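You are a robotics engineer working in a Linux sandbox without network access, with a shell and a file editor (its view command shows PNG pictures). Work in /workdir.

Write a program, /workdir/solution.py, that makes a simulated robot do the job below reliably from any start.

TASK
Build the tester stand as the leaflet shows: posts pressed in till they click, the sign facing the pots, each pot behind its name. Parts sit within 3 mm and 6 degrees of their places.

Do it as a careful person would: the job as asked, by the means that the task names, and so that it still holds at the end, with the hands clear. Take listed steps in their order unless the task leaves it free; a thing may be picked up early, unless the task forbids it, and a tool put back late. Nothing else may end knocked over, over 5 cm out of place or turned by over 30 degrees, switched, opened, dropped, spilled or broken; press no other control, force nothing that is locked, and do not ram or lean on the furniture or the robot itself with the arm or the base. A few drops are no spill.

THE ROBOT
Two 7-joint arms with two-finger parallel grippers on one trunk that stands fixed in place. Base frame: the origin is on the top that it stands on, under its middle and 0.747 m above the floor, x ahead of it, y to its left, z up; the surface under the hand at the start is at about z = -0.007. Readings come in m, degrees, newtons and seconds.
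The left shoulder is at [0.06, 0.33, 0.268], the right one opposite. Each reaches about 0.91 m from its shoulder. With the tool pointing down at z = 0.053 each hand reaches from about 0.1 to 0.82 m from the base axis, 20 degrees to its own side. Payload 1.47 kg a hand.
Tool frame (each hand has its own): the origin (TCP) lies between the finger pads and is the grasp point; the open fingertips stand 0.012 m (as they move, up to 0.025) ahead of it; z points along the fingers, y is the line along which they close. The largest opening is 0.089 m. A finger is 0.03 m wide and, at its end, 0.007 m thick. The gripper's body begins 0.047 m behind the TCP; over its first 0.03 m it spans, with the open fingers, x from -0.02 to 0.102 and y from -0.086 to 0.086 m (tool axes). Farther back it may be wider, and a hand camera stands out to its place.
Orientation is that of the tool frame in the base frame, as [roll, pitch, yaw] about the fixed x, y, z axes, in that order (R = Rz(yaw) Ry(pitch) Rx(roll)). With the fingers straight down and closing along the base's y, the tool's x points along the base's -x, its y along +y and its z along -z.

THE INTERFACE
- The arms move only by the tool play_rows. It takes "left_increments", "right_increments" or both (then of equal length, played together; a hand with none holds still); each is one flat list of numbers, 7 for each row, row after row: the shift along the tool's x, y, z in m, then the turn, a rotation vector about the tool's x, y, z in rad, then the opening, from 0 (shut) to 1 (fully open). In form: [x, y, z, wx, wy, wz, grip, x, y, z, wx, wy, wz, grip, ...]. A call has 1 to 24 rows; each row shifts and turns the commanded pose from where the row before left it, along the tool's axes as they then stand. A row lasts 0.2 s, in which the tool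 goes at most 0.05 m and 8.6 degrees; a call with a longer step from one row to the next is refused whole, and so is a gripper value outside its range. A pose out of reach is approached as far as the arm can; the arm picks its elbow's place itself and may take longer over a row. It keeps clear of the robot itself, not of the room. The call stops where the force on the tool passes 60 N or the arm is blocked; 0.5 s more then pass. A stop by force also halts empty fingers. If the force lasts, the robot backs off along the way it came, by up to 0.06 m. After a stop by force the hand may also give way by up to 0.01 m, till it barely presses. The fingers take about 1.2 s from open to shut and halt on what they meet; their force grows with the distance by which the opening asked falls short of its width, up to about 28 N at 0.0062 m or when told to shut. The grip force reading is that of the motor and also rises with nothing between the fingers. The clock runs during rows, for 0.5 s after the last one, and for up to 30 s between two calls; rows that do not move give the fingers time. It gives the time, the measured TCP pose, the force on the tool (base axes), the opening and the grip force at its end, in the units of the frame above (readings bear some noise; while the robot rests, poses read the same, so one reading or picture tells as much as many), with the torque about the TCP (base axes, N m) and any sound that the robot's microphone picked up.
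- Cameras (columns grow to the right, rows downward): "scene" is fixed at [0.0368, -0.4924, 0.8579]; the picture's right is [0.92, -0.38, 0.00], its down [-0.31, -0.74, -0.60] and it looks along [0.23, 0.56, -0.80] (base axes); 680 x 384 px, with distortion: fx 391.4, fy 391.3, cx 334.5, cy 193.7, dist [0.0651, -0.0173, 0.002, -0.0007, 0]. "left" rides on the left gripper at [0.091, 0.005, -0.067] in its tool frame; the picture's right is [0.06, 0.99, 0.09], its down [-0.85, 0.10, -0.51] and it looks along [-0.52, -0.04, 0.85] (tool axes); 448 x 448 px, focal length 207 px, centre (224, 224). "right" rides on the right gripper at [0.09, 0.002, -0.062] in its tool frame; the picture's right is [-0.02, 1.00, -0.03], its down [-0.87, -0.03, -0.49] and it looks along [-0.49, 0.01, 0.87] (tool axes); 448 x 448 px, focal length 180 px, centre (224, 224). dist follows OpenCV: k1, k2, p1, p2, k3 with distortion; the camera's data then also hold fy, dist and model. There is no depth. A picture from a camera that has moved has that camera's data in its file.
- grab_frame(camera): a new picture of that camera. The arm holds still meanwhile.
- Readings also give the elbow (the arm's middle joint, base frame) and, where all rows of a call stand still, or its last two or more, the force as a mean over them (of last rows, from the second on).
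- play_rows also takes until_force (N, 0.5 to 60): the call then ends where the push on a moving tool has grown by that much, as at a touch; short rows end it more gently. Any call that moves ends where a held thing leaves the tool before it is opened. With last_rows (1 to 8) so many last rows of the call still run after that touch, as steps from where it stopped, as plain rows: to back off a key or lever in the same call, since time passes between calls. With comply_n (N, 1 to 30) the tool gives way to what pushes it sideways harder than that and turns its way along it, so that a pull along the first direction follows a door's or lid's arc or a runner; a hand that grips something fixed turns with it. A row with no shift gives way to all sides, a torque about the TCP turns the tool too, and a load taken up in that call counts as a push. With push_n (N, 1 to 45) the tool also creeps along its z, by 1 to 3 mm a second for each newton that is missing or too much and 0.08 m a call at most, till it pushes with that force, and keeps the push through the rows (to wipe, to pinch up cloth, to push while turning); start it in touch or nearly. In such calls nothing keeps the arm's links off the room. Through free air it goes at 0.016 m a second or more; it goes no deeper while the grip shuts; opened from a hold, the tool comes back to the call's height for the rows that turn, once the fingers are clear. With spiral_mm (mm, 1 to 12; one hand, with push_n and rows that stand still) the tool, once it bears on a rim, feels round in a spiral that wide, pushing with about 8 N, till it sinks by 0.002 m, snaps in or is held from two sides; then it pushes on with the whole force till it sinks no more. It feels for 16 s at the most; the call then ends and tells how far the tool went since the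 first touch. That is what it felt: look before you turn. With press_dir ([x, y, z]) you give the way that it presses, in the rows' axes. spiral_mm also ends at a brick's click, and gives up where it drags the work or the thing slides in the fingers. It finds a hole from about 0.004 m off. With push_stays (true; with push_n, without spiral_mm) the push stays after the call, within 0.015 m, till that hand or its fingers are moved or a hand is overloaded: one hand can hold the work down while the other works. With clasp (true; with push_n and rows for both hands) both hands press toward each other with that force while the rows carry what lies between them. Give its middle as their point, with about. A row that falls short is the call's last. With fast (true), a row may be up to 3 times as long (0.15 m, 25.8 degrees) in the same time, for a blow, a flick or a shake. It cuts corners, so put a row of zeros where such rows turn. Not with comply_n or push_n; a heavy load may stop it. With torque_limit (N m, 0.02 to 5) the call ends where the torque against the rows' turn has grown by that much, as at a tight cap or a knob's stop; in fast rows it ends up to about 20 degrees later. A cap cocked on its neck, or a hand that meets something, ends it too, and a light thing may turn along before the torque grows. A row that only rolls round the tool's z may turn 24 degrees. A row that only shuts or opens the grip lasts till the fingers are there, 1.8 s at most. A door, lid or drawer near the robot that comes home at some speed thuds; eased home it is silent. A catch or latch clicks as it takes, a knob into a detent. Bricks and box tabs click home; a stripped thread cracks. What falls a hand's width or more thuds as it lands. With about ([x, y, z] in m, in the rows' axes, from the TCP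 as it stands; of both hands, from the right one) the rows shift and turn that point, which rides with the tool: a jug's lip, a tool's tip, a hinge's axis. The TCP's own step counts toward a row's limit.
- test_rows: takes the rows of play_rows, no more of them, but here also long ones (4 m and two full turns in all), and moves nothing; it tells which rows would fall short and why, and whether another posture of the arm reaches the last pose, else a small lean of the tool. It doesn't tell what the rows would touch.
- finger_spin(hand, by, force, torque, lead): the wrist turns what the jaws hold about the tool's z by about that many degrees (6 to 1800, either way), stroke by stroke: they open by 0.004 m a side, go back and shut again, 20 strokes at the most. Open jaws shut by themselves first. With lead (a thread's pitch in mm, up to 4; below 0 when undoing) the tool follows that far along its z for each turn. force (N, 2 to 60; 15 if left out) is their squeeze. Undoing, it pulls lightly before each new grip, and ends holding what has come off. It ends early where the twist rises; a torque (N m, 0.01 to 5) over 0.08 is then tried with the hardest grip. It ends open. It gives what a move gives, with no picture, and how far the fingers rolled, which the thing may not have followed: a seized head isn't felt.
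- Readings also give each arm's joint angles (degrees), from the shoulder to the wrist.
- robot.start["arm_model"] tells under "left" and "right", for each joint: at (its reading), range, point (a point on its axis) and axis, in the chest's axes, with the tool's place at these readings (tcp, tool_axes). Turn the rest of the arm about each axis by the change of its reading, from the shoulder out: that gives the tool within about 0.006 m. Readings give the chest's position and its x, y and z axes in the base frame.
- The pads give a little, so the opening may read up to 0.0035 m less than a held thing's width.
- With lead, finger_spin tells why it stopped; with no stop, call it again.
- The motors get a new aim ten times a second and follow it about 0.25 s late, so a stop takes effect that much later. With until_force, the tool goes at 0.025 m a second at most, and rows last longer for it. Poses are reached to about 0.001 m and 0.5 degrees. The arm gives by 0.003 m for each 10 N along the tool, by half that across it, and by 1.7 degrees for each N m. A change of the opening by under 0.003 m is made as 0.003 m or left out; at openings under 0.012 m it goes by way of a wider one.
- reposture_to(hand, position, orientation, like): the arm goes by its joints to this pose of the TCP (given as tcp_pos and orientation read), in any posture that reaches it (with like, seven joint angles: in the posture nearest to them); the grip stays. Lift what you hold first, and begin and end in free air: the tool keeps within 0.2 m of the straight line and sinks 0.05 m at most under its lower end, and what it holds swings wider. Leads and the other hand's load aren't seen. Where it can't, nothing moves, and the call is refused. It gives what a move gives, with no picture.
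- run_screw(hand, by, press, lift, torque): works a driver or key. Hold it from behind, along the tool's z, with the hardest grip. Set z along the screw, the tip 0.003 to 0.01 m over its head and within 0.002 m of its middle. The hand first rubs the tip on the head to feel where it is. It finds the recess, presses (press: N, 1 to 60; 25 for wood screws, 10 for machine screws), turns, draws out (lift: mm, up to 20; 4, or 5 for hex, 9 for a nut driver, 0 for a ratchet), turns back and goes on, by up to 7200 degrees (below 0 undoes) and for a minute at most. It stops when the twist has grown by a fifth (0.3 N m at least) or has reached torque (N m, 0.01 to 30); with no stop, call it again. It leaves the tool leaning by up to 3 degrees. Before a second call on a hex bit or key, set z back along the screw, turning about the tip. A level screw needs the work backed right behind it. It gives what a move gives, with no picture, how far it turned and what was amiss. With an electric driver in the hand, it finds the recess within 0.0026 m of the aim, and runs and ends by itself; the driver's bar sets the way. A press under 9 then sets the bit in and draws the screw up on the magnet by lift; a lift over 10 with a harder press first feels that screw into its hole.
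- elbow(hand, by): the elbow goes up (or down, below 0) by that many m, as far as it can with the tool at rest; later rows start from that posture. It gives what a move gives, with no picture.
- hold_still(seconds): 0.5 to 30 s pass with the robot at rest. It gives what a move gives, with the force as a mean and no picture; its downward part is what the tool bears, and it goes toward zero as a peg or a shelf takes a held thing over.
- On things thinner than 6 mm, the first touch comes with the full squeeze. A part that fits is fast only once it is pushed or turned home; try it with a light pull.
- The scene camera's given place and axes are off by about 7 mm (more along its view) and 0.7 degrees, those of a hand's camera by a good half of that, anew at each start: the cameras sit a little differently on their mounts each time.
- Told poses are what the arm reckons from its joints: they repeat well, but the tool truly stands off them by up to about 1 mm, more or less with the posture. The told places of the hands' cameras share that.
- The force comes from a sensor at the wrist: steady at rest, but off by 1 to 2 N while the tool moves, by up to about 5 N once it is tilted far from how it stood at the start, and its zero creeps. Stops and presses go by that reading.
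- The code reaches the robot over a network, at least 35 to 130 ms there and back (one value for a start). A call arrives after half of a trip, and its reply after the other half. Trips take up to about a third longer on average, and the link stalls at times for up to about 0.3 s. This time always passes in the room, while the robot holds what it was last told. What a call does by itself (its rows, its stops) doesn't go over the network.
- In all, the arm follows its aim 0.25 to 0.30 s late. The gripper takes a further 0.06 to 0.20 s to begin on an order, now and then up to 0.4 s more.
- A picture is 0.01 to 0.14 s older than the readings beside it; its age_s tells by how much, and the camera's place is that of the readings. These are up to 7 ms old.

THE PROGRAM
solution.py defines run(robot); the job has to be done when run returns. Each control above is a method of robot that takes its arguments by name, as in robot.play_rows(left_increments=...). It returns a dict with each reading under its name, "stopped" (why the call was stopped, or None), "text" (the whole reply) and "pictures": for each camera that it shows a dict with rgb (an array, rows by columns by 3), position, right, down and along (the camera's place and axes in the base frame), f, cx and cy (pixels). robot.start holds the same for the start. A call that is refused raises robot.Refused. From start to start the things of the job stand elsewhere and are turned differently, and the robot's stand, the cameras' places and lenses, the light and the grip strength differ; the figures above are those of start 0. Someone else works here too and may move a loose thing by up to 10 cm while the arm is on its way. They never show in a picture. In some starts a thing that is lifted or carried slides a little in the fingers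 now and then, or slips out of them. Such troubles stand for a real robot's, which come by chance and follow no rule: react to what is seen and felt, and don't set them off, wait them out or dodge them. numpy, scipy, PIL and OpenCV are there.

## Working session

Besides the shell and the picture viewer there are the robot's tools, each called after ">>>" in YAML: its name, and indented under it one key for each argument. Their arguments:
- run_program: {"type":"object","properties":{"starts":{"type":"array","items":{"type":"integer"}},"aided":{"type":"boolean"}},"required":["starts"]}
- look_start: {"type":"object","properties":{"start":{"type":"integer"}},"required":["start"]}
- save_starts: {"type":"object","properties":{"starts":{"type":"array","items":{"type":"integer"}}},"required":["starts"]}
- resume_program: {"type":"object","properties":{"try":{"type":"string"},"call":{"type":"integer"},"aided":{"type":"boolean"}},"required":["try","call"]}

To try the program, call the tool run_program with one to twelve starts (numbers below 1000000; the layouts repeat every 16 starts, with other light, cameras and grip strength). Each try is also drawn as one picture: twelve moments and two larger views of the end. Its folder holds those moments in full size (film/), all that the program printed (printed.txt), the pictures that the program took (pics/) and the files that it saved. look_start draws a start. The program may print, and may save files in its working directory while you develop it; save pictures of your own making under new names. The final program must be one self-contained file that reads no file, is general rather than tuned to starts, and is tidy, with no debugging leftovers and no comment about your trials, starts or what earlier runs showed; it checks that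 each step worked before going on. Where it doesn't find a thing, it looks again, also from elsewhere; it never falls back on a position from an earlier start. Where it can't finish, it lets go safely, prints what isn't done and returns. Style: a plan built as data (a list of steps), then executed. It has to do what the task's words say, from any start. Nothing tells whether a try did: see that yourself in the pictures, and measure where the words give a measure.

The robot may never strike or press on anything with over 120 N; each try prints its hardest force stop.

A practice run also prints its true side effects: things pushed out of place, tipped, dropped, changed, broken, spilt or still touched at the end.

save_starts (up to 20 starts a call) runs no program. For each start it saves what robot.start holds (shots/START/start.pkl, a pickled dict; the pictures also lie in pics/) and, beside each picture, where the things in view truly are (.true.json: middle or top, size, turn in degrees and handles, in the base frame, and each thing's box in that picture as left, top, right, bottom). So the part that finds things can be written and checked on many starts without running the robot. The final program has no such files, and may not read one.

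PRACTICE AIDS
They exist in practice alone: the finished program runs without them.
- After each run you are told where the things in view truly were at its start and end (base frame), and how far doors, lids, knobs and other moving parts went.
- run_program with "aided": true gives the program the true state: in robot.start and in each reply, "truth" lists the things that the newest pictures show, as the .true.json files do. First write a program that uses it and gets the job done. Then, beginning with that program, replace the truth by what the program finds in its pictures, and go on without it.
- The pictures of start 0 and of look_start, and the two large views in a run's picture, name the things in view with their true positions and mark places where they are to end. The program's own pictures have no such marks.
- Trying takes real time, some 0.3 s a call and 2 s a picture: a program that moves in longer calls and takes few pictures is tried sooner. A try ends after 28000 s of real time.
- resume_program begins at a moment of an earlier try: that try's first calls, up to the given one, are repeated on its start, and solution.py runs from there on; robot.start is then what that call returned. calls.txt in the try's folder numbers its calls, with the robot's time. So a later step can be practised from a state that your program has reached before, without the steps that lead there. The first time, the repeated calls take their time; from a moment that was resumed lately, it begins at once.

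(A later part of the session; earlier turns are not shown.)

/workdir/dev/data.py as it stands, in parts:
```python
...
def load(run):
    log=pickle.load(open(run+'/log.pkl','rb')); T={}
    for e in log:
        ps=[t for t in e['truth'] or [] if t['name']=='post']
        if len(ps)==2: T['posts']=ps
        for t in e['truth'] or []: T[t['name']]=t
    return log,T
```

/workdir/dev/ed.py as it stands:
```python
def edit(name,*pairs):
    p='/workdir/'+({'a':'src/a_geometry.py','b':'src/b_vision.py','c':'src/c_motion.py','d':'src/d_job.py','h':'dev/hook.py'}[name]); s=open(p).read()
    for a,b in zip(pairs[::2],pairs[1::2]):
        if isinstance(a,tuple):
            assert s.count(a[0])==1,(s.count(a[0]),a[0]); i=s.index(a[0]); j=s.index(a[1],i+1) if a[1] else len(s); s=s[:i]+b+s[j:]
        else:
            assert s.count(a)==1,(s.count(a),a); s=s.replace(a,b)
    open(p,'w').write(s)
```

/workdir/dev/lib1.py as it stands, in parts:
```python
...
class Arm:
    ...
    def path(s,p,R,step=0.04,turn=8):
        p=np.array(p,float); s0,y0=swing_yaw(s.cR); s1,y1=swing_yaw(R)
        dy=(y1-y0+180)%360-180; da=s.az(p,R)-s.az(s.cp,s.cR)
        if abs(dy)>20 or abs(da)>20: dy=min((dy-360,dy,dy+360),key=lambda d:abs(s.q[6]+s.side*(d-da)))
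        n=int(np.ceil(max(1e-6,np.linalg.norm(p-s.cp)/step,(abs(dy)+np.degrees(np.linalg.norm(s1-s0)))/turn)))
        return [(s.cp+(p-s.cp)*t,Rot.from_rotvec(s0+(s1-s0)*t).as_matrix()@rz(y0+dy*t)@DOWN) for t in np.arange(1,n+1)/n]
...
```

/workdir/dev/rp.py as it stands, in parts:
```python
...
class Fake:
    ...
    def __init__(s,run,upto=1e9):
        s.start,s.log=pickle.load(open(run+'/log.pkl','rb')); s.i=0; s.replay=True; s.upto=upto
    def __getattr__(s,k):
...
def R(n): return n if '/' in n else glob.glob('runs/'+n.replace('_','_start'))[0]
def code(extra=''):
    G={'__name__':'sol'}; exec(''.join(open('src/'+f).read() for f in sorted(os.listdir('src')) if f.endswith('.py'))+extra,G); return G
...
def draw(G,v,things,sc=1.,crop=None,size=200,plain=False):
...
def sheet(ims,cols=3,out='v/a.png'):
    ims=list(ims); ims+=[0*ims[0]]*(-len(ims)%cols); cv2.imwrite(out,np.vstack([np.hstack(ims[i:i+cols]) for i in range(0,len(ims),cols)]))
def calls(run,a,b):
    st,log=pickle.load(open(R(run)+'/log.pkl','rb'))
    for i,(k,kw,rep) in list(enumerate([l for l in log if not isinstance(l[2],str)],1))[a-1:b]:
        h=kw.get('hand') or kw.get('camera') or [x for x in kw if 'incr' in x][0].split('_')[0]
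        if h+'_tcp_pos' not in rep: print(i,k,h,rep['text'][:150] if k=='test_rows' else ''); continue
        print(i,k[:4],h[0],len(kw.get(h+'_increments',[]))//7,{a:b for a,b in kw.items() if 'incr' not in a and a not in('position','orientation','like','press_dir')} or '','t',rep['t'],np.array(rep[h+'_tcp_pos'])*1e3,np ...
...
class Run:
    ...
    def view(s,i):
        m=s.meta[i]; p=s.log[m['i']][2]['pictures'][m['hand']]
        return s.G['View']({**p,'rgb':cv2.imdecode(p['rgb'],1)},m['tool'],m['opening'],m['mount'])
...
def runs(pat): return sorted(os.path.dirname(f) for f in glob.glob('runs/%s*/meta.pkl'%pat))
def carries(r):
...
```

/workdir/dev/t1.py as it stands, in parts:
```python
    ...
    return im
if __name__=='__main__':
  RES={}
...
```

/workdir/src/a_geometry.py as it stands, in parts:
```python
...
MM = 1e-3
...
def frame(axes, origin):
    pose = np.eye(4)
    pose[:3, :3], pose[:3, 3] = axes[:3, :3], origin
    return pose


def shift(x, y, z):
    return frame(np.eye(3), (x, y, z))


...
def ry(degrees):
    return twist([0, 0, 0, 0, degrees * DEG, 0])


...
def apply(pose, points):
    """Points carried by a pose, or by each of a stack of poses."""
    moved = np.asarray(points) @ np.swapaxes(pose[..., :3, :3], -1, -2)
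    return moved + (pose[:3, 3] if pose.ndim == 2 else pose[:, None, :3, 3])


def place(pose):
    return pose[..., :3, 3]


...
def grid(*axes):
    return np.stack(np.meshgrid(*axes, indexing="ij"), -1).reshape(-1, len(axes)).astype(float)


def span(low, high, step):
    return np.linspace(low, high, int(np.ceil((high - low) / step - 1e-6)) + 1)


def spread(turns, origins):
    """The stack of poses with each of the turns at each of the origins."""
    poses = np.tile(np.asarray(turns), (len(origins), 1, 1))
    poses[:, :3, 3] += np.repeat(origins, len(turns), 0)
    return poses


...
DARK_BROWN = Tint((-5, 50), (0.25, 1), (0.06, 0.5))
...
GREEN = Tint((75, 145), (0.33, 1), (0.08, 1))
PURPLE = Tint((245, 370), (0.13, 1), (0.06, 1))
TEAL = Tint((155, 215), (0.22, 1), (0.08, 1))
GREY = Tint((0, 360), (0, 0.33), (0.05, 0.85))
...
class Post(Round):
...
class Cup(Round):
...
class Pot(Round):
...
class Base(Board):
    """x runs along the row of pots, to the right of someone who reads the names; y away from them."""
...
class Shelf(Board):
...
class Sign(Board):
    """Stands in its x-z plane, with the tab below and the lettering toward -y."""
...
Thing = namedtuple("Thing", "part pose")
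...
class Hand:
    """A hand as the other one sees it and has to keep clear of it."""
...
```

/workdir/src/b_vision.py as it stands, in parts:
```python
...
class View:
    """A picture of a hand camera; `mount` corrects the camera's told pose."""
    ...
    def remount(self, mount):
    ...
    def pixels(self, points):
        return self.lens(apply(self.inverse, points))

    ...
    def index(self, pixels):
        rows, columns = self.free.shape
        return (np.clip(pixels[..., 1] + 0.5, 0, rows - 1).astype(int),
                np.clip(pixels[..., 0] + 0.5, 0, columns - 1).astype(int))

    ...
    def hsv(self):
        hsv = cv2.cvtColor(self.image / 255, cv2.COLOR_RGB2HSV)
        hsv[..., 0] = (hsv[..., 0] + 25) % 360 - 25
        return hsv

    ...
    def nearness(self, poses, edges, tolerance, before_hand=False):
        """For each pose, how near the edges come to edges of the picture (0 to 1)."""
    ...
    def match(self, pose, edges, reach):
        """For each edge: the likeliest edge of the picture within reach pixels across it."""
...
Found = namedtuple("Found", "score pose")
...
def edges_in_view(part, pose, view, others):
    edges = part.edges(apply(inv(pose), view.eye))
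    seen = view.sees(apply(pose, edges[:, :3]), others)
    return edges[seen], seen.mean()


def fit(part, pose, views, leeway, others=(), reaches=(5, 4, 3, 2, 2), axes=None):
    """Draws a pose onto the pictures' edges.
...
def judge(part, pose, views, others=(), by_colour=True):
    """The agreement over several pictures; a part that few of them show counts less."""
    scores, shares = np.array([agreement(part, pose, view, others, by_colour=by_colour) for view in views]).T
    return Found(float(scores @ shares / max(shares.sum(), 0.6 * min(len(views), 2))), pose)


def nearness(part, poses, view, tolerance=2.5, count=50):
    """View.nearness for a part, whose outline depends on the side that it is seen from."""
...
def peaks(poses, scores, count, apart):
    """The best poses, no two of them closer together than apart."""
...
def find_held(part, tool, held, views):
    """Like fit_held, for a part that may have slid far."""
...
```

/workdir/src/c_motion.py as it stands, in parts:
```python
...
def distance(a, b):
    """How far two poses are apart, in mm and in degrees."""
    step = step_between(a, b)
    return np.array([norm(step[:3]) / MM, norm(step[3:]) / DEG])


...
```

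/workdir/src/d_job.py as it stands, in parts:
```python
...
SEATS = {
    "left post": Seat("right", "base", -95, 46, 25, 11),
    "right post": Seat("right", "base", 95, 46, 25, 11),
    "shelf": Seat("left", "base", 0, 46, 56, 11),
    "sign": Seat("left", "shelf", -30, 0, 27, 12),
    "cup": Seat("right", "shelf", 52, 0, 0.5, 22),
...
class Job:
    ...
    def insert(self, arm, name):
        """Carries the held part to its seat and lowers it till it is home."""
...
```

```bash
cd /workdir && export OPENBLAS_NUM_THREADS=1 && cat > dev/u2.py <<'E'
import sys; sys.path.insert(0,'dev')
from rp import *
G=code(); globals().update({k:v for k,v in G.items() if k not in('__name__','run')})
ims=[]
for d,i0 in (('013_6',25),('015_2',37),('015_15',25),('015_14',37)):
    r=Run(G,d)
    for name,i,j,k,sl,tt in carries(r):
        if i!=i0: continue
        p=r.parts[name]; held=r.meta[i]['load']
        for n in (i,j,k or j):
            v=r.view(n); T=r.meta[j if n==k else n]['tool']@held
            ims.append(draw(G,v,[Thing(p,T)],2.5 if n!=k else 3.5,place(T),150,plain=True))
sheet([ims[3*a+b] for b in range(3) for a in range(4)],4)
E
python3 dev/u2.py
```

```text
(no output)
```

View /workdir/v/a.png

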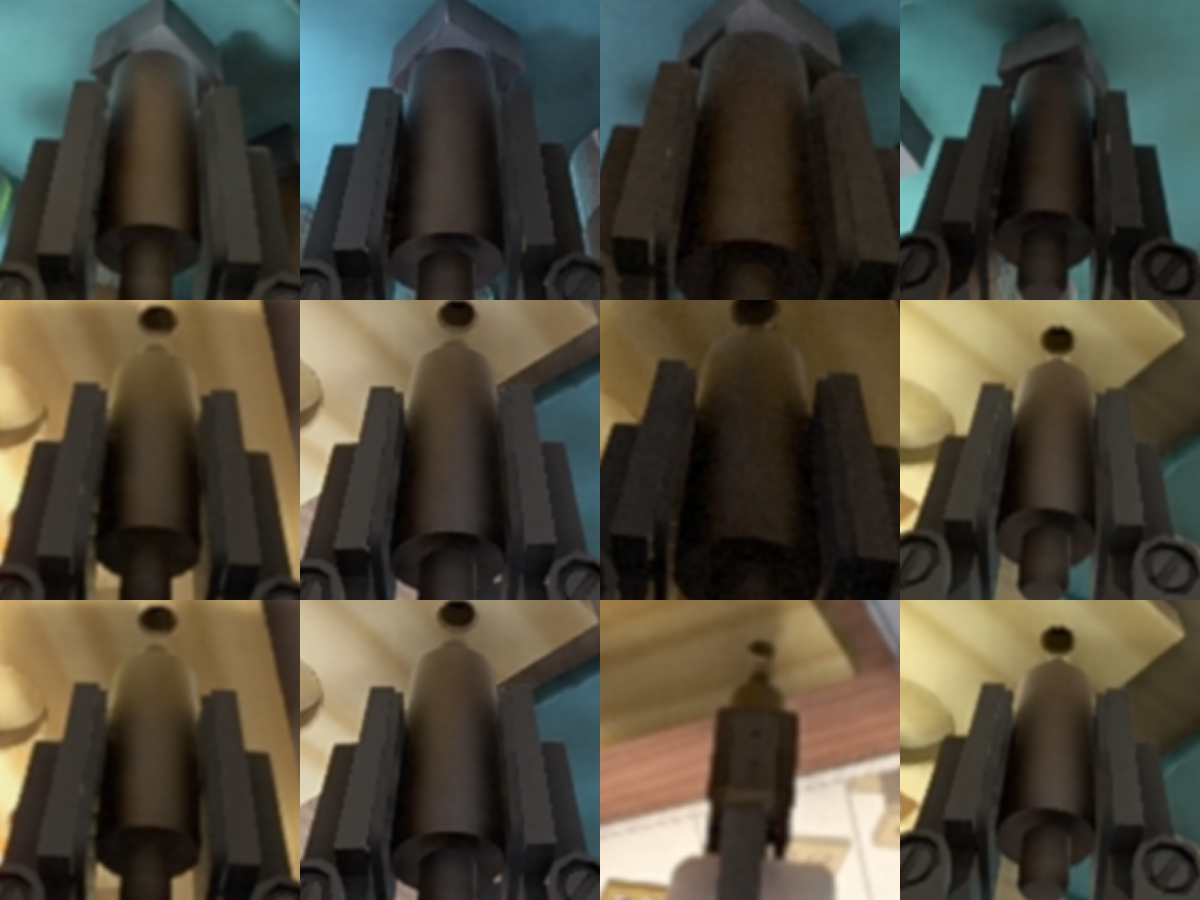

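```bash
cd /workdir && export OPENBLAS_NUM_THREADS=1 && cat > dev/u3.py <<'E'
import sys; sys.path.insert(0,'dev')
from rp import *
G=code(); globals().update({k:v for k,v in G.items() if k not in('__name__','run')})
ims=[]; C=[]
for d in runs('01'):
    r=Run(G,d)
    for name,i,j,k,sl,tt in carries(r):
        def pk(n):
            m=r.meta[n]; return r.log[m['i']][2]['pictures'][m['hand']],m['tool'],m['opening'],m['mount']
        C.append(dict(run=d,name=name,i=i,scale=r.scale,held=r.meta[i]['load'],v=[pk(n) for n in (i,j,k) if n],sl=sl,tt=tt,things=r.meta[j]['things']))
        if k and 'post' in name:
            v=r.view(k); T=r.meta[j]['tool']@r.meta[i]['load']; v.screens=[Thing(Hand(r.meta[j]['opening']),r.meta[j]['tool'])]
            ims.append(draw(G,v,[Thing(r.parts[name],T)],4,place(T),120))
pickle.dump(C,open('dev/carries.pkl','wb'))
sheet(ims,5)
E
python3 dev/u3.py
```

```text
(no output)
```

View /workdir/v/a.png

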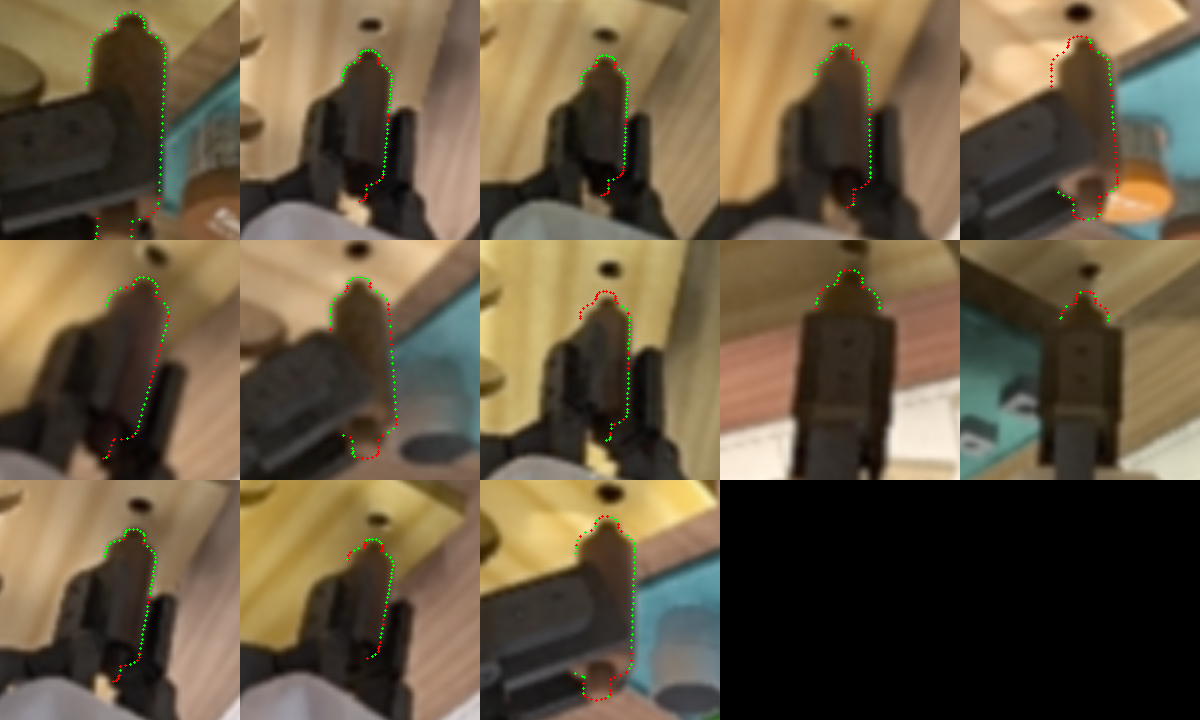

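```bash
cd /workdir && export OPENBLAS_NUM_THREADS=1 && cat > dev/u4.py <<'E'
import sys; sys.path.insert(0,'dev')
from rp import *
G=code(); globals().update({k:v for k,v in G.items() if k not in('__name__','run')})
def support(part,tool,held,views):
    pose=tool@held; right=total=0
    for view in views:
        edges=edges_in_view(part,pose,view,())[0]
        if len(edges)>5:
            m=view.match(pose,edges,2); P=apply(pose,edges[:,:3])
            moves=[view.pixels(P+MM*tool[:3,k])-view.pixels(P) for k in (0,2)]
            w=np.minimum(1,sum((mv*m.across).sum(1)**2 for mv in moves))
            right+=w@(m.weight*(abs(m.offset)<1.1)); total+=w.sum()
    return right/(total+3)
def fit_held2(part,tool,held,views,leeway):
    pose=inv(tool)@fit(part, tool @ held, views, (leeway, 0.3, leeway, 0.2, 1.5 * leeway, 0.2), (), (3, 3, 2, 2), tool)
    return Found(support(part,tool,pose,views),pose)
def cands(part,tool,held,views):
    pad = shift(0, 0, 0.01)
    slides = spread([pad @ ry(a) @ inv(pad) for a in range(-24, 25, 3)], grid(span(-16, 16, 1.6), [0], span(-16, 16, 1.6)) * MM)
    scores = -2 * norm(place(slides), axis=1) - 0.1 * abs(slides[:, 0, 2])
    for view in views:
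        edges = edges_in_view(part, tool @ held, view, ())[0]
        if len(edges) > 10:
            scores += view.nearness(tool @ slides @ held, edges[::1 + len(edges) // 120], 2.5, True)
    return [fit_held2(part,tool,held,views,0.5)]+[fit_held2(part, tool, pose, views, 2) for pose in [held, *peaks(slides @ held, scores, 6, 3 * MM)]]
def mk(c):
    k=c['scale']; n=c['name']
    p=Post(k,DARK_BROWN) if 'post' in n else Pot(k,GREEN) if 'pot' in n else Cup(k,GREY) if n=='cup' else Shelf(k) if n=='shelf' else Sign(k)
    vs=[View({**q,'rgb':cv2.imdecode(q['rgb'],1)},t,o,m) for q,t,o,m in c['v']]
    if len(vs)>2:
        v=vs[2]; v.screens=[Thing(Hand(vs[1].opening),vs[1].tool)]
        h=SEATS[n].host; hp=Base(k) if h=='base' else Shelf(k); known=c['things'][h]
        seen=fit(hp,known,[v],(1,1,1,.01,.01,.2),[Thing(p,vs[1].tool@c['held'])],(3,2,2)); v.remount(inv(v.told)@known@inv(seen)@v.camera)
    return p,vs
C=pickle.load(open('dev/carries.pkl','rb'))
if __name__=='__main__':
  for c in C:
    p,vs=mk(c); a,b=vs[:2]
    look=fit_held2(p,a.tool,c['held'],[a],.5)
    s='%-9s %-8s q0 %.2f'%(c['run'][5:].replace('start',''),c['name'][:8],look.score); show=False
    for prior,views in [(look.pose,[b])]+[(c['held'],vs[1:])]*(len(vs)>2):
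        F=cands(p,b.tool,prior,views); best=max(F,key=lambda f:f.score)
        s+=' | %.2f -> %.2f +%.2f %s'%(F[0].score,best.score,best.score-F[0].score,distance(best.pose,prior)); show|=best.score-F[0].score>.12 and distance(best.pose,prior).max()>1.5
    if show or norm(c['sl'])>1.8: print(s,'TRUE' if norm(c['sl'])>1.8 else '',c['sl'],c['tt'])
E
python3 dev/u4.py | sort -k2,2
```

```text
012_3     cup      q0 0.66 | 0.61 -> 0.78 +0.17 [1.8 0.2] | 0.67 -> 0.73 +0.07 [1.5 0.5]  [ 0.   0.2 -0.6] 0
013_8     cup      q0 0.78 | 0.29 -> 0.74 +0.45 [0.6 9.9] | 0.25 -> 0.62 +0.37 [ 0.9 10.7]  [ 1.1  0.2 -1.4] 10
013_6     lemongra q0 0.64 | 0.15 -> 0.64 +0.49 [3.6 0.9] | 0.38 -> 0.65 +0.27 [3.  1.6] TRUE [-1.2  1.  -2.8] 0
015_9     lemongra q0 0.60 | 0.12 -> 0.70 +0.58 [4.1 2.8] | 0.16 -> 0.68 +0.52 [4.6 2.1] TRUE [-0.4  0.3 -3.6] 1
013_6     shelf    q0 0.72 | 0.28 -> 0.82 +0.54 [4.8 3.6] | 0.33 -> 0.86 +0.52 [4.4 3.6] TRUE [ 0.7 -0.7  4.1] 3
015_2     sign     q0 0.75 | 0.82 -> 0.82 +0.00 [0.8 0.3] | 0.60 -> 0.67 +0.07 [3.3 0.3] TRUE [0.3 1.  3.7] 0
012_13    cup      q0 0.72 | 0.21 -> 0.81 +0.60 [ 2.1 10.6] | 0.27 -> 0.68 +0.41 [ 1.9 10.2] TRUE [-2.7  0.9 -0.2] 10
015_10    cup      q0 0.68 | 0.25 -> 0.76 +0.50 [ 3.6 12. ] | 0.22 -> 0.65 +0.43 [ 3.8 10.3] TRUE [-3.1  0.8 -0.4] 11
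015_12    cup      q0 0.80 | 0.13 -> 0.83 +0.70 [ 2.8 10.7] | 0.22 -> 0.75 +0.53 [3.4 9.5] TRUE [-2.2  0.3 -1.2] 10
015_15    cup      q0 0.78 | 0.33 -> 0.76 +0.43 [ 1.5 11.5] | 0.31 -> 0.63 +0.32 [ 2.9 11.7] TRUE [-1.7 -0.2 -1.2] 10
012_13    lemongra q0 0.75 | 0.72 -> 0.73 +0.01 [1.1 0.3] TRUE [-0.3  0.9 -1.7] 0
015_12    turmeric q0 0.79 | 0.25 -> 0.71 +0.46 [10.5  7.1] | 0.20 -> 0.65 +0.46 [3.7 3.9] TRUE [-1.2  0.7 -2.7] 2
015_16    vanilla  q0 0.79 | 0.77 -> 0.77 +0.00 [0.9 0.4] TRUE [ 1.2 -0.5 -1.3] 0
```

```bash
cd /workdir && export OPENBLAS_NUM_THREADS=1 && cat > dev/u5.py <<'E'
import sys; sys.path.insert(0,'dev')
from u4 import *
rng=np.random.default_rng(0); pad=shift(0,0,.01)
def pick(F,prior): return max(F[1:],key=lambda f:f.score-min(.06,.008*distance(f.pose,prior).sum()))
det=[]
for c in C:
    if sys.argv[1] not in c['name']: continue
    p,vs=mk(c); a,b=vs[:2]; true=c['held']; look=fit_held2(p,a.tool,true,[a],.5).pose
    tip=np.array([0,0,-p.half*np.sign((b.tool@true)[2,2])]); s=''
    for x,z,w in ((0,0,0),(0,4,0),(4,0,2),(-3,-3,-3),(1,-8,2),(0,1,10),(2,0,-10)):
        S=shift(x*MM,0,z*MM)@pad@ry(w)@inv(pad)
        F=cands(p,b.tool,S@look,[b]); f=pick(F,S@look); det.append(f.score-F[0].score)
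        if len(vs)>2:
            g=pick(cands(p,b.tool,S@true,vs[1:]),S@true); e=(apply(b.tool@g.pose,tip)-apply(b.tool@true,tip))/MM
            s+=' | %.2f %.1f %4.1f %2.0f'%(det[-1],norm(e[:2]),e[2],distance(g.pose,true)[1])
    if s: print('%-7s'%c['run'][5:].replace('start',''),s)
print((np.array(det).reshape(-1,7)>.15).mean(0)*100)
E
time python3 dev/u5.py post; python3 dev/u5.py sign
```

```text
012_3    | 0.07 0.3  0.2  0 | 0.29 0.3  0.2  0 | 0.23 0.3  0.2  0 | 0.51 0.3  0.3  0 | 0.46 0.3  0.2  0 | 0.20 0.3  0.2  0 | 0.32 0.3  0.5  0
013_2    | 0.00 0.4  0.7  1 | 0.44 0.4  0.6  0 | 0.26 0.4  0.9  1 | 0.51 0.5  1.9  3 | 0.55 0.5  1.5  2 | 0.44 0.4  1.5  2 | 0.52 0.4  0.5  0
013_4    | 0.01 0.3  1.2  1 | 0.38 0.6  0.6  0 | 0.46 0.3  1.6  2 | 0.33 0.1  2.0  2 | 0.38 0.3  1.2  1 | 0.30 0.3  1.5  2 | 0.25 0.1  2.0  2
013_8    | 0.03 1.3  0.8  2 | 0.45 1.3  0.9  2 | 0.56 1.3  1.0  2 | 0.40 1.2  1.2  2 | 0.41 1.0  1.3  2 | 0.38 1.1  1.1  2 | 0.44 0.9  1.1  2
015_1    | -0.02 1.5  0.5  0 | 0.10 1.5  0.6  0 | 0.21 1.5  0.5  1 | 0.57 1.5  0.6  0 | 0.58 1.6  0.7  1 | 0.39 1.4  0.5  0 | 0.39 1.4  0.7  0
015_10   | -0.06 1.4  1.4  3 | 0.27 1.5  1.5  3 | 0.31 1.3  1.6  3 | 0.23 1.5  1.5  3 | 0.20 1.4  1.5  3 | 0.25 1.6  1.4  3 | 0.10 1.6  1.4  3
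015_12   | 0.12 1.9  0.5  1 | 0.46 1.8  0.2  1 | 0.36 1.9  0.5  1 | 0.51 1.9  0.4  1 | 0.76 1.9  0.2  1 | 0.43 2.0 -0.1  1 | 0.18 1.9 -0.5  1
015_14   | 0.00 0.5  1.8  2 | 0.64 0.4  1.8  2 | 0.38 0.5  1.9  2 | 0.66 0.5  1.8  2 | 0.61 0.4  1.7  2 | 0.50 0.4  1.7  2 | 0.56 0.8  2.8  3
015_15   | 0.00 0.5  0.4  1 | 0.23 0.5  0.3  1 | 0.22 0.4  0.7  0 | 0.27 0.5  0.3  1 | 0.22 0.6  0.4  1 | 0.24 0.4  0.8  0 | 0.11 0.4  0.7  0
015_16   | 0.06 0.4  1.6  2 | 0.45 0.5 -0.4  2 | 0.27 0.3  0.7  0 | 0.49 0.4 -0.1  1 | 0.35 0.5  4.3  6 | 0.26 0.3  3.7  5 | 0.35 0.4 -0.4  2
015_2    | 0.02 0.1  0.4  0 | 0.44 0.2  0.2  0 | 0.31 0.2  0.2  0 | 0.56 0.1  0.6  1 | 0.63 0.0  0.6  0 | 0.44 0.0  0.6  1 | 0.51 0.2  0.4  0
015_7    | 0.04 1.0  0.0  0 | 0.53 0.9  0.2  0 | 0.53 0.8  0.3  0 | 0.48 0.3  1.6  2 | 0.57 0.5  0.9  1 | 0.41 0.3  1.2  1 | 0.47 0.4  2.7  4
015_7    | 0.10 0.9  1.5  1 | 0.37 0.9  1.2  1 | 0.39 0.9  1.5  1 | 0.54 0.9  1.5  1 | 0.38 0.9  1.5  1 | 0.42 0.9  1.3  1 | 0.16 0.9  1.3  1
[  0.   97.1 100.  100.  100.  100.   94.3]
012_13   | -0.00 0.2  0.3  0 | 0.42 0.2  0.3  0 | 0.41 1.1  1.5  2 | 0.00 0.1  0.5  0 | 0.06 1.0  1.6  2 | 0.43 0.1  0.3  0 | 0.09 0.1  0.4  0
012_3    | -0.00 0.4 -0.2  0 | 0.02 0.4 -0.2  0 | 0.62 0.4 -0.3  0 | 0.58 0.4 -0.2  0 | 0.26 0.4 -0.2  0 | 0.50 0.4 -0.2  0 | 0.64 0.4 -0.1  0
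013_0    | 0.01 1.1 -0.5  1 | 0.51 1.4 -0.8  2 | 0.58 0.8 -0.3  1 | 0.08 1.0 -0.5  1 | 0.08 0.8 -0.3  1 | 0.57 0.9 -0.4  1 | -0.02 0.9 -0.3  1
013_4    | 0.00 0.9  0.9  0 | 0.14 1.1  0.4  0 | 0.56 1.0  0.6  0 | 0.55 0.9  0.7  0 | 0.10 1.0  0.6  0 | 0.45 1.1  0.4  0 | 0.77 0.5  0.9  1
013_6    | 0.00 0.9  0.9  0 | 0.13 0.9  0.9  0 | 0.45 0.9  1.2  0 | 0.11 0.9  0.9  0 | 0.31 0.9  0.9  0 | 0.39 0.9  0.9  0 | 0.38 0.7  0.9  0
013_8    | 0.01 0.2  1.0  0 | 0.05 0.2  1.0  0 | 0.66 0.4  1.2  0 | 0.51 0.3  1.1  0 | 0.49 0.4  1.2  0 | 0.44 0.2  1.0  0 | 0.39 0.2  1.0  0
015_1    | -0.01 1.2  1.2  0 | 0.46 1.2  1.2  0 | 0.48 1.2  1.2  0 | 0.00 1.7  4.4  4 | 0.01 1.4  4.5  4 | 0.53 1.2  4.7  4 | -0.00 1.4  4.5  4
015_10   | 0.12 0.2  1.6  0 | 0.18 0.1  1.7  0 | 0.58 0.1  1.7  0 | 0.06 0.3  1.5  0 | 0.29 0.0  1.7  0 | 0.47 0.0  1.6  0 | 0.64 0.3  1.5  0
015_12   | -0.00 0.4  1.1  0 | 0.49 0.5  1.1  0 | 0.65 0.4  1.1  0 | 0.51 0.3  0.9  0 | 0.55 0.6  1.2  0 | 0.49 0.4  1.1  0 | 0.40 0.5  1.1  0
015_14   | 0.00 0.1  0.1  1 | 0.32 0.1  0.0  1 | 0.50 0.2  0.1  0 | 0.02 0.0 -0.0  1 | 0.07 0.1  0.0  1 | 0.55 0.0  0.0  1 | -0.00 0.0 -0.1  1
015_15   | 0.02 1.3  0.8  1 | 0.19 1.1  0.3  0 | 0.49 1.1  0.4  0 | 0.10 1.1  0.4  0 | 0.42 1.1  0.4  0 | 0.41 1.1  0.3  0 | 0.28 1.1  0.3  0
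015_16   | 0.01 0.5 -0.1  0 | 0.00 0.6 -0.1  0 | 0.40 0.6  0.0  0 | 0.29 0.5  0.0  0 | 0.24 0.6 -0.0  0 | 0.44 0.5 -0.0  0 | 0.50 0.5 -0.0  0
015_2    | -0.01 0.7 -3.3  0 | 0.02 0.7 -3.3  0 | 0.58 0.7 -3.1  0 | 0.36 0.7 -3.1  0 | 0.26 0.7 -3.2  0 | 0.39 0.7 -3.3  0 | 0.48 0.7 -3.2  0
015_4    | 0.01 1.0  0.0  0 | 0.06 1.0 -0.2  0 | 0.56 1.1  0.7  0 | 0.23 0.9 -0.3  0 | 0.14 1.0 -0.3  0 | 0.45 1.1  0.7  0 | 0.72 0.9 -0.0  0
015_9    | 0.00 0.3  1.4  1 | 0.58 0.2  1.1  0 | 0.59 0.3  1.3  0 | 0.55 0.3  1.3  0 | 0.04 0.3  1.3  0 | 0.53 0.3  1.4  1 | 0.46 0.2  1.3  0
[  0.   53.3 100.   53.3  53.3 100.   73.3]
real	0m41.012s
user	0m40.488s
sys	0m0.475s
```

```bash
cd /workdir && export OPENBLAS_NUM_THREADS=1 && python3 - <<'E'
import sys; sys.path.insert(0,'dev')
from ed import edit
edit('b',('def fit_held(','def find_held('),'''def support(part, tool, held, views):
    """How well pictures bear out a held part's pose; an edge counts as far as a slide would move it."""
    pose, right, total = tool @ held, 0, 3
    for view in views:
        edges = edges_in_view(part, pose, view, ())[0]
        if len(edges) > 5:
            match, points = view.match(pose, edges, 2), apply(pose, edges[:, :3])
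            moves = [view.pixels(points + MM * tool[:3, axis]) - view.pixels(points) for axis in (0, 2)]
            weight = np.minimum(1, sum((move * match.across).sum(1) ** 2 for move in moves))
            right, total = right + weight @ (match.weight * (abs(match.offset) < 1.1)), total + weight.sum()
    return right / total


def fit_held(part, tool, held, views, leeway):
    """Fits a held part, which can only slide and turn along the pads; gives its pose in the tool frame."""
    pose = fit(part, tool @ held, views, (leeway, 0.3, leeway, 0.2, 1.5 * leeway, 0.2), (), (3, 3, 2, 2), tool)
    held = inv(tool) @ pose
    return Found(support(part, tool, held, views), held)


''')
edit('d','''        slid &= found.score > judge(part, arm.pose @ self.held_look, [view], by_colour=False).score + 0.06
''','''        slid &= found.score > fit_held(part, arm.pose, self.held_look, [view], 0.5).score + 0.15
''')
E
cat > dev/u6.py <<'E'
import sys; sys.path.insert(0,'dev')
from rp import *
G=code(); globals().update({k:v for k,v in G.items() if k not in('__name__','run')})
np.set_printoptions(precision=2)
for d in runs('01'):
    r=Run(G,d); H=[];W=[]
    idx=[i for i,m in enumerate(r.meta) if 'sign' in m['things']]
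    if not idx: continue
    T=r.meta[idx[0]]['things']['sign']; B=r.meta[idx[0]]['things']['base']
    for i in (14,15,16):
        v=r.view(i); at=v.index(v.pixels(apply(T,r.parts['sign'].skin))); H.append(v.hsv[at][v.free[at]])
        at=v.index(v.pixels(apply(B,grid([-.135],span(-.07,.07,.01),[-.009])))); W.append(v.hsv[at][v.free[at]])
    H=np.vstack(H); H[:,0]=(H[:,0]-100)%360+100; W=np.vstack(W)
    print(d[5:].replace('start',''),'sign hue',np.percentile(H[:,0],(10,50,90)).round(),'sat',np.percentile(H[:,1],(10,50)),'table',np.percentile(W[:,0],(10,50)).round(),np.median(W[:,1]).round(2))
E
python3 dev/u6.py
```

```text
012_13 sign hue [289. 294. 318.] sat [0.18 0.37] table [24. 24.] 0.36
012_3 sign hue [281. 288. 320.] sat [0.24 0.31] table [32. 33.] 0.58
013_0 sign hue [265. 271. 299.] sat [0.27 0.33] table [23. 24.] 0.3
013_2 sign hue [267. 272. 285.] sat [0.28 0.41] table [21. 22.] 0.39
013_4 sign hue [270. 279. 306.] sat [0.14 0.29] table [34. 35.] 0.52
013_6 sign hue [256. 265. 278.] sat [0.22 0.29] table [22. 23.] 0.27
013_7 sign hue [276. 279. 281.] sat [0.42 0.48] table [22. 23.] 0.45
013_8 sign hue [280. 288. 293.] sat [0.29 0.36] table [26. 27.] 0.48
015_1 sign hue [271. 280. 291.] sat [0.28 0.35] table [26. 27.] 0.41
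015_10 sign hue [285. 303. 325.] sat [0.3  0.35] table [26. 27.] 0.51
015_12 sign hue [272. 276. 289.] sat [0.26 0.34] table [27. 28.] 0.44
015_14 sign hue [271. 277. 304.] sat [0.24 0.29] table [39. 40.] 0.49
015_15 sign hue [293. 303. 349.] sat [0.24 0.34] table [17. 18.] 0.58
015_16 sign hue [278. 291. 319.] sat [0.18 0.32] table [37. 37.] 0.53
015_2 sign hue [267. 273. 287.] sat [0.28 0.4 ] table [21. 22.] 0.38
015_4 sign hue [269. 279. 304.] sat [0.16 0.29] table [33. 35.] 0.52
015_7 sign hue [276. 278. 283.] sat [0.42 0.48] table [22. 23.] 0.46
015_9 sign hue [279. 293. 315.] sat [0.17 0.29] table [43. 44.] 0.49
```

```bash
cd /workdir && export OPENBLAS_NUM_THREADS=1 && sed -i 's/PURPLE = Tint((245, 370)/PURPLE = Tint((245, 345)/' src/a_geometry.py && grep -n "def support" src/b_vision.py && grep -aE "calibrated" runs/01[35]*/printed.txt | cut -c1-130; grep -aA22 "inspect lemongrass" runs/015_start10/printed.txt | cut -c1-260 | head -40
```

```text
301:def support(part, tool, held, views):
runs/013_start0/printed.txt:46|54 calibrated base [247.5 17.2 1.1] yaw -83.2 tilt 0.0 s 0.9401 ERR [-0.5 0.2 0.1] tyaw -83.0 ttilt
runs/013_start1/printed.txt:49|55 calibrated base [260.0 137.1 0.4] yaw -83.3 tilt 0.0 s 1.0060 ERR [0.0 0.1 0.4] tyaw -83.0 ttilt
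runs/013_start2/printed.txt:50|58 calibrated base [254.1 149.9 7.2] yaw -84.1 tilt 0.0 s 1.0455 ERR [0.1 0.9 0.2] tyaw -84.0 ttilt
runs/013_start4/printed.txt:49|55 calibrated base [242.0 141.6 1.1] yaw -90.8 tilt 0.0 s 1.0691 ERR [0.0 -0.4 0.1] tyaw -91.0 ttil
runs/013_start5/printed.txt:47|57 calibrated base [213.7 82.7 4.7] yaw -92.7 tilt 0.0 s 0.9597 ERR [0.7 -0.3 -0.3] tyaw -93.0 ttil
runs/013_start6/printed.txt:47|53 calibrated base [246.6 59.8 2.1] yaw -91.2 tilt 0.0 s 0.9363 ERR [-0.4 0.8 0.1] tyaw -91.0 ttilt
runs/013_start7/printed.txt:49|55 calibrated base [273.1 85.1 1.4] yaw -94.5 tilt 0.0 s 0.9571 ERR [0.1 -0.9 -0.6] tyaw -94.0 ttil
runs/013_start8/printed.txt:49|56 calibrated base [269.1 100.8 6.2] yaw -92.9 tilt 0.0 s 1.0072 ERR [0.1 -0.2 0.2] tyaw -93.0 ttil
runs/015_start1/printed.txt:53|64 calibrated base [260.1 137.0 -0.1] yaw -83.5 tilt 0.0 s 1.0048 ERR [0.1 0.0 -0.1] tyaw -83.0 tti
runs/015_start10/printed.txt:54|66 calibrated base [233.5 197.5 -0.1] yaw -84.7 tilt 0.0 s 1.0553 ERR [-0.5 -0.5 -0.1] tyaw -85.0 
runs/015_start11/printed.txt:50|67 calibrated base [223.4 -24.5 6.1] yaw -88.8 tilt 0.0 s 1.0051 ERR [-0.6 0.5 -0.9] tyaw -89.0 tt
runs/015_start12/printed.txt:51|64 calibrated base [284.1 -8.3 -0.6] yaw -93.5 tilt 0.0 s 0.9283 ERR [0.1 -0.3 -0.6] tyaw -93.0 tt
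runs/015_start14/printed.txt:50|58 calibrated base [265.5 14.4 1.9] yaw -85.6 tilt 0.0 s 0.9554 ERR [-0.5 0.4 0.9] tyaw -86.0 ttil
runs/015_start15/printed.txt:50|62 calibrated base [242.4 -33.8 -1.6] yaw -87.6 tilt 0.0 s 1.0607 ERR [0.4 0.2 -1.6] tyaw -88.0 tt
runs/015_start16/printed.txt:50|58 calibrated base [247.8 16.7 1.4] yaw -83.1 tilt 0.0 s 0.9433 ERR [-0.2 -0.3 0.4] tyaw -83.0 tti
runs/015_start2/printed.txt:54|69 calibrated base [254.0 149.9 7.2] yaw -84.1 tilt 0.0 s 1.0477 ERR [0.0 0.9 0.2] tyaw -84.0 ttilt
runs/015_start4/printed.txt:53|65 calibrated base [241.8 141.6 1.3] yaw -90.6 tilt 0.0 s 1.0666 ERR [-0.2 -0.4 0.3] tyaw -91.0 tti
runs/015_start5/printed.txt:51|65 calibrated base [213.7 82.6 4.4] yaw -92.7 tilt 0.0 s 0.9592 ERR [0.7 -0.4 -0.6] tyaw -93.0 ttil
runs/015_start7/printed.txt:50|57 calibrated base [273.1 85.1 1.7] yaw -94.2 tilt 0.0 s 0.9551 ERR [0.1 -0.9 -0.3] tyaw -94.0 ttil
runs/015_start9/printed.txt:50|59 calibrated base [246.9 76.5 2.9] yaw -86.4 tilt 0.0 s 0.9683 ERR [-0.1 0.5 0.9] tyaw -86.0 ttilt
455|631 inspect lemongrass pot v109 [252.7 -157.0 16.6] yaw -0.0 tilt 0.0 q0.88 ERR [-0.3 -1.0 -0.4] tyaw 104.0 ttilt 0
455|631  choose right [252.3 -155.8 40.6] yaw 109 tilt 8 cost 0.4 open 62 
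462|642   lower 45.2 went 45.1 F [-0.3 0.4 -0.1]
465|643  picked v112 open 45.6/45.6
the lemongrass pot can't be set down as it is held; looking again
474|670   lower 228.3 went 4.8 F [-0.1 0.0 -0.9]
475|671   heard thud
the right arm stopped: it fell short; looking from there
the right arm stopped: it fell short; looking from there
the right arm stopped: it fell short; looking from there
483|677   LOST sign v115
483|677   LOST lemongrass pot v115
493|692 REFUSED reposture_to it found no way there; nothing moved
the right arm stopped: it fell short; looking from there
497|699 REFUSED reposture_to it found no way there; nothing moved
the right arm stopped: it fell short; looking from there
499|703 REFUSED reposture_to it found no way there; nothing moved
the right arm stopped: it fell short; looking from there
Stopped: the lemongrass pot was not found.
Not done: mount lemongrass pot, mount turmeric pot, mount vanilla pot, park right, park left
587|819 end, cpu 74 views 155 rss 534
......................................................................................................................................................
                                                                                                                                                                                                        
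```

```bash
cd /workdir && export OPENBLAS_NUM_THREADS=1 && python3 - <<'E'
import sys; sys.path.insert(0,'dev')
from rp import *
calls('015_10',465,482)
st,log=pickle.load(open(R('015_10')+'/log.pkl','rb')); L=[l for l in log if not isinstance(l[2],str)]
for i in (470,471,472,473,474):
    print(i+1,L[i][0],repr(L[i][2]['text'][:330]))
print({k:v for k,v in L[471][2].items() if k.startswith('left')})
E
```

```text
465 grab_frame right 
466 play r 7  t 646.0 [ 252.3 -156.3  218.9] [179.8  -7.8 -70.7] F [0.1, 0.3, -0.7] o 45.6 q [ 48 -40   0 152  -7  72 121] 
467 repo r 0 {'hand': 'right'} t 647.5 [251.7 -28.8 218.9] [179.4  -4.6 -32.1] F [-0.1, 0.0, -0.5] o 45.2 q [ 59 -21   1 139  -5  62  94] 
468 repo r 0 {'hand': 'right'} t 649.6 [250.6  95.9 218.6] [-179.5   -4.8    5.8] F [0.0, 0.2, -0.5] o 45.2 q [ 64  -2   4 121  -4  58  64] 
469 repo r 0 {'hand': 'right'} t 651.1 [249.7 223.1 219. ] [180.   -8.   44.5] F [0.2, 0.0, -0.6] o 45.2 q [70 17  2 98 -5 58 30] 
470 play r 9  t 652.0 [236.6 236.6 218.7] [-180.    -7.7   44.6] F [-0.1, 0.1, -0.4] o 45.2 q [71 19  3 96 -6 59 32] 
471 play r 24 {'until_force': 4} t 657.4 [236.4 236.3 213.9] [-180.    -7.7   44.5] F [-0.2, 0.1, -0.7] o 45.2 q [71 19  3 96 -6 58 32] 
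472 play r 24 {'until_force': 4} t 662.8 [236.4 236.3 213.9] [-180.    -7.7   44.5] F [-0.2, 0.2, -0.7] o 45.2 q [71 19  3 96 -6 58 32] 
473 play r 24 {'until_force': 4} t 668.1 [236.4 236.3 213.9] [-180.    -7.7   44.5] F [-0.2, 0.2, -0.7] o 45.2 q [71 19  3 96 -6 58 32] 
474 play r 5 {'until_force': 4} t 669.7 [236.4 236.3 213.9] [-180.    -7.7   44.5] F [-0.1, 0.0, -0.9] o 45.2 q [71 19  3 96 -6 58 32] 
475 play r 2  t 670.9 [236.4 236.3 213.9] [-180.    -7.7   44.5] F [-0.2, 0.1, -0.2] o 52.4 q [71 19  3 96 -6 58 32] 
476 play r 4  t 671.7 [236.2 236.1 215.9] [-180.    -7.7   44.5] F [-0.1, 0.0, -0.3] o 52.4 q [71 19  3 96 -6 58 32] 
477 play r 4  t 672.5 [236.2 236.1 215.8] [-180.    -7.7   44.5] F [0.0, 0.0, -0.3] o 52.4 q [71 19  3 96 -6 58 32] 
478 play r 2  t 674.3 [235.8 229.4 206.6] [179.3  -8.2  46.4] F [-2.6, -16.6, -7.5] o 86.7 q [71 18  3 99 -6 56 31] 
479 grab_frame right 
480 play r 4  t 675.8 [227.7 219.3 223.1] [176.4  -7.8  49.9] F [-17.1, -15.6, -18.2] o 86.7 q [72 16  4 99 -9 60 30] 
481 grab_frame right 
482 play r 3  t 677.1 [251.5 221.3 273.2] [179.9  -8.4  44.9] F [0.0, -0.4, 1.8] o 88.7 q [70 15  3 93 -5 65 30] 
471 play_rows 't: 657.4\nleft_tcp_pos: [0.061, 0.6994, 0.238]\nleft_orientation: [180.0, 0.0, 0.1]\nleft_contact_force: [0.2, -0.1, 0.1]\nleft_torque: [0.0, 0.01, 0.01]\nleft_opening: 0.0887\nleft_grasp_force: 0.1\nleft_joint angles: [-89.4, -19.7, -0.4, 135.1, -0.1, 64.6, -89.7]\nleft_elbow: [0.0591, 0.281, 0.5619]\nright_tcp_pos: [0.2364, 0.2363, 0.2'
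472 play_rows 't: 662.8\nleft_tcp_pos: [0.061, 0.6994, 0.238]\nleft_orientation: [180.0, 0.0, 0.1]\nleft_contact_force: [0.3, -0.1, 0.0]\nleft_torque: [0.0, 0.02, 0.0]\nleft_opening: 0.0887\nleft_grasp_force: 0.1\nleft_joint angles: [-89.4, -19.7, -0.4, 135.1, -0.1, 64.6, -89.7]\nleft_elbow: [0.0591, 0.281, 0.5619]\nright_tcp_pos: [0.2364, 0.2363, 0.21'
473 play_rows 't: 668.1\nleft_tcp_pos: [0.061, 0.6994, 0.238]\nleft_orientation: [180.0, 0.0, 0.1]\nleft_contact_force: [0.2, 0.0, 0.1]\nleft_torque: [-0.01, 0.02, 0.0]\nleft_opening: 0.0887\nleft_grasp_force: 0.1\nleft_joint angles: [-89.4, -19.7, -0.4, 135.1, -0.1, 64.6, -89.7]\nleft_elbow: [0.0591, 0.281, 0.5619]\nright_tcp_pos: [0.2364, 0.2363, 0.2'
474 play_rows 't: 669.7\nleft_tcp_pos: [0.061, 0.6994, 0.238]\nleft_orientation: [180.0, 0.0, 0.1]\nleft_contact_force: [0.3, -0.1, 0.1]\nleft_torque: [0.0, 0.03, 0.01]\nleft_opening: 0.0887\nleft_grasp_force: 0.0\nleft_joint angles: [-89.4, -19.7, -0.4, 135.1, -0.1, 64.6, -89.7]\nleft_elbow: [0.0591, 0.281, 0.5619]\nright_tcp_pos: [0.2364, 0.2363, 0.2'
475 play_rows 't: 670.9\nleft_tcp_pos: [0.061, 0.6994, 0.238]\nleft_orientation: [180.0, 0.0, 0.1]\nleft_contact_force: [0.3, -0.1, 0.2]\nleft_mean force: [0.33, -0.1, 0.1]\nleft_torque: [0.0, 0.02, 0.0]\nleft_opening: 0.0887\nleft_grasp_force: 0.0\nleft_joint angles: [-89.4, -19.7, -0.4, 135.1, -0.1, 64.6, -89.7]\nleft_elbow: [0.0591, 0.281, 0.5619]\nr'
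{'left_tcp_pos': [0.061, 0.6994, 0.238], 'left_orientation': [180.0, 0.0, 0.1], 'left_contact_force': [0.3, -0.1, 0.0], 'left_torque': [0.0, 0.02, 0.0], 'left_opening': 0.0887, 'left_grasp_force': 0.1, 'left_joint angles': [-89.4, -19.7, -0.4, 135.1, -0.1, 64.6, -89.7], 'left_elbow': [0.0591, 0.281, 0.5619]}
```

```bash
cd /workdir && export OPENBLAS_NUM_THREADS=1 && ls runs/015_start10/film; python3 - <<'E'
import sys; sys.path.insert(0,'dev')
from rp import *
st,log=pickle.load(open(R('015_10')+'/log.pkl','rb')); L=[l for l in log if not isinstance(l[2],str)]
for i in (469,470,477,479):
    print(i+1,repr(L[i][2]['text'].split('chest axes')[1][-250:]), L[i][2]['right_torque'], np.array(L[i][1]['right_increments']).reshape(-1,7)[:,:3].sum(0)*1e3)
sheet([cv2.imdecode(L[i][2]['pictures']['right']['rgb'],1)[...,::-1] for i in (478,480)],2)
E
```

```text
00_0s.png
01_38s.png
02_61s.png
03_105s.png
04_133s.png
05_191s.png
06_237s.png
07_364s.png
08_452s.png
09_625s.png
10_736s.png
11_819s.png
470 ': [[1.0, 0.0, 0.0], [0.0, 1.0, 0.0], [0.0, 0.0, 1.0]]' [-0.02, -0.01, -0.01] [-20.4 -69.3 146.6]
471 ': [[1.0, 0.0, 0.0], [0.0, 1.0, 0.0], [0.0, 0.0, 1.0]]' [-0.01, -0.03, -0.01] [-9.5 -0.  70.5]
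478 ': [[1.0, 0.0, 0.0], [0.0, 1.0, 0.0], [0.0, 0.0, 1.0]]' [0.66, -0.68, 1.17] [ 0. -0.  0.]
480 ': [[1.0, 0.0, 0.0], [0.0, 1.0, 0.0], [0.0, 0.0, 1.0]]' [0.13, -2.25, 2.01] [  4.3   9.9 -31.5]
```

View /workdir/v/a.png

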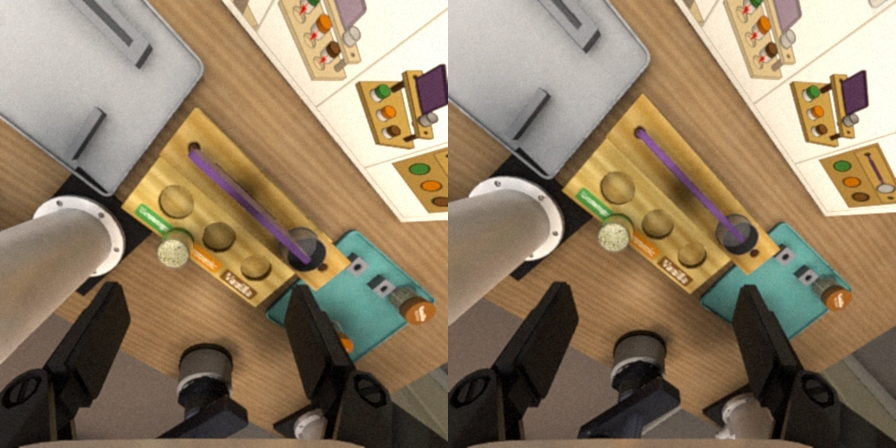

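```bash
cd /workdir && export OPENBLAS_NUM_THREADS=1 && python3 - <<'E'
import sys; sys.path.insert(0,'dev')
from rp import *
G=code(); globals().update({k:v for k,v in G.items() if k not in('__name__','run')})
st,log=pickle.load(open(R('015_10')+'/log.pkl','rb'))
print(st['arm_model']['left']['range'],st['arm_model']['left']['point'][:2])
p=st['pictures']['scene']; im=cv2.imread('runs/015_start10/film/09_625s.png'); print(im.shape,np.asarray(p['rgb']).shape)
cv2.imwrite('v/a.png',im)
E
```

```text
[[-175.0, 175.0], [-116.0, 118.0], [-175.0, 175.0], [-3.0, 181.0], [-175.0, 175.0], [-95.0, 178.0], [-175.0, 175.0]] [[0.06, 0.33, 0.0], [0.06, 0.33, 0.0]]
(400, 640, 3) (384, 680, 3)
```

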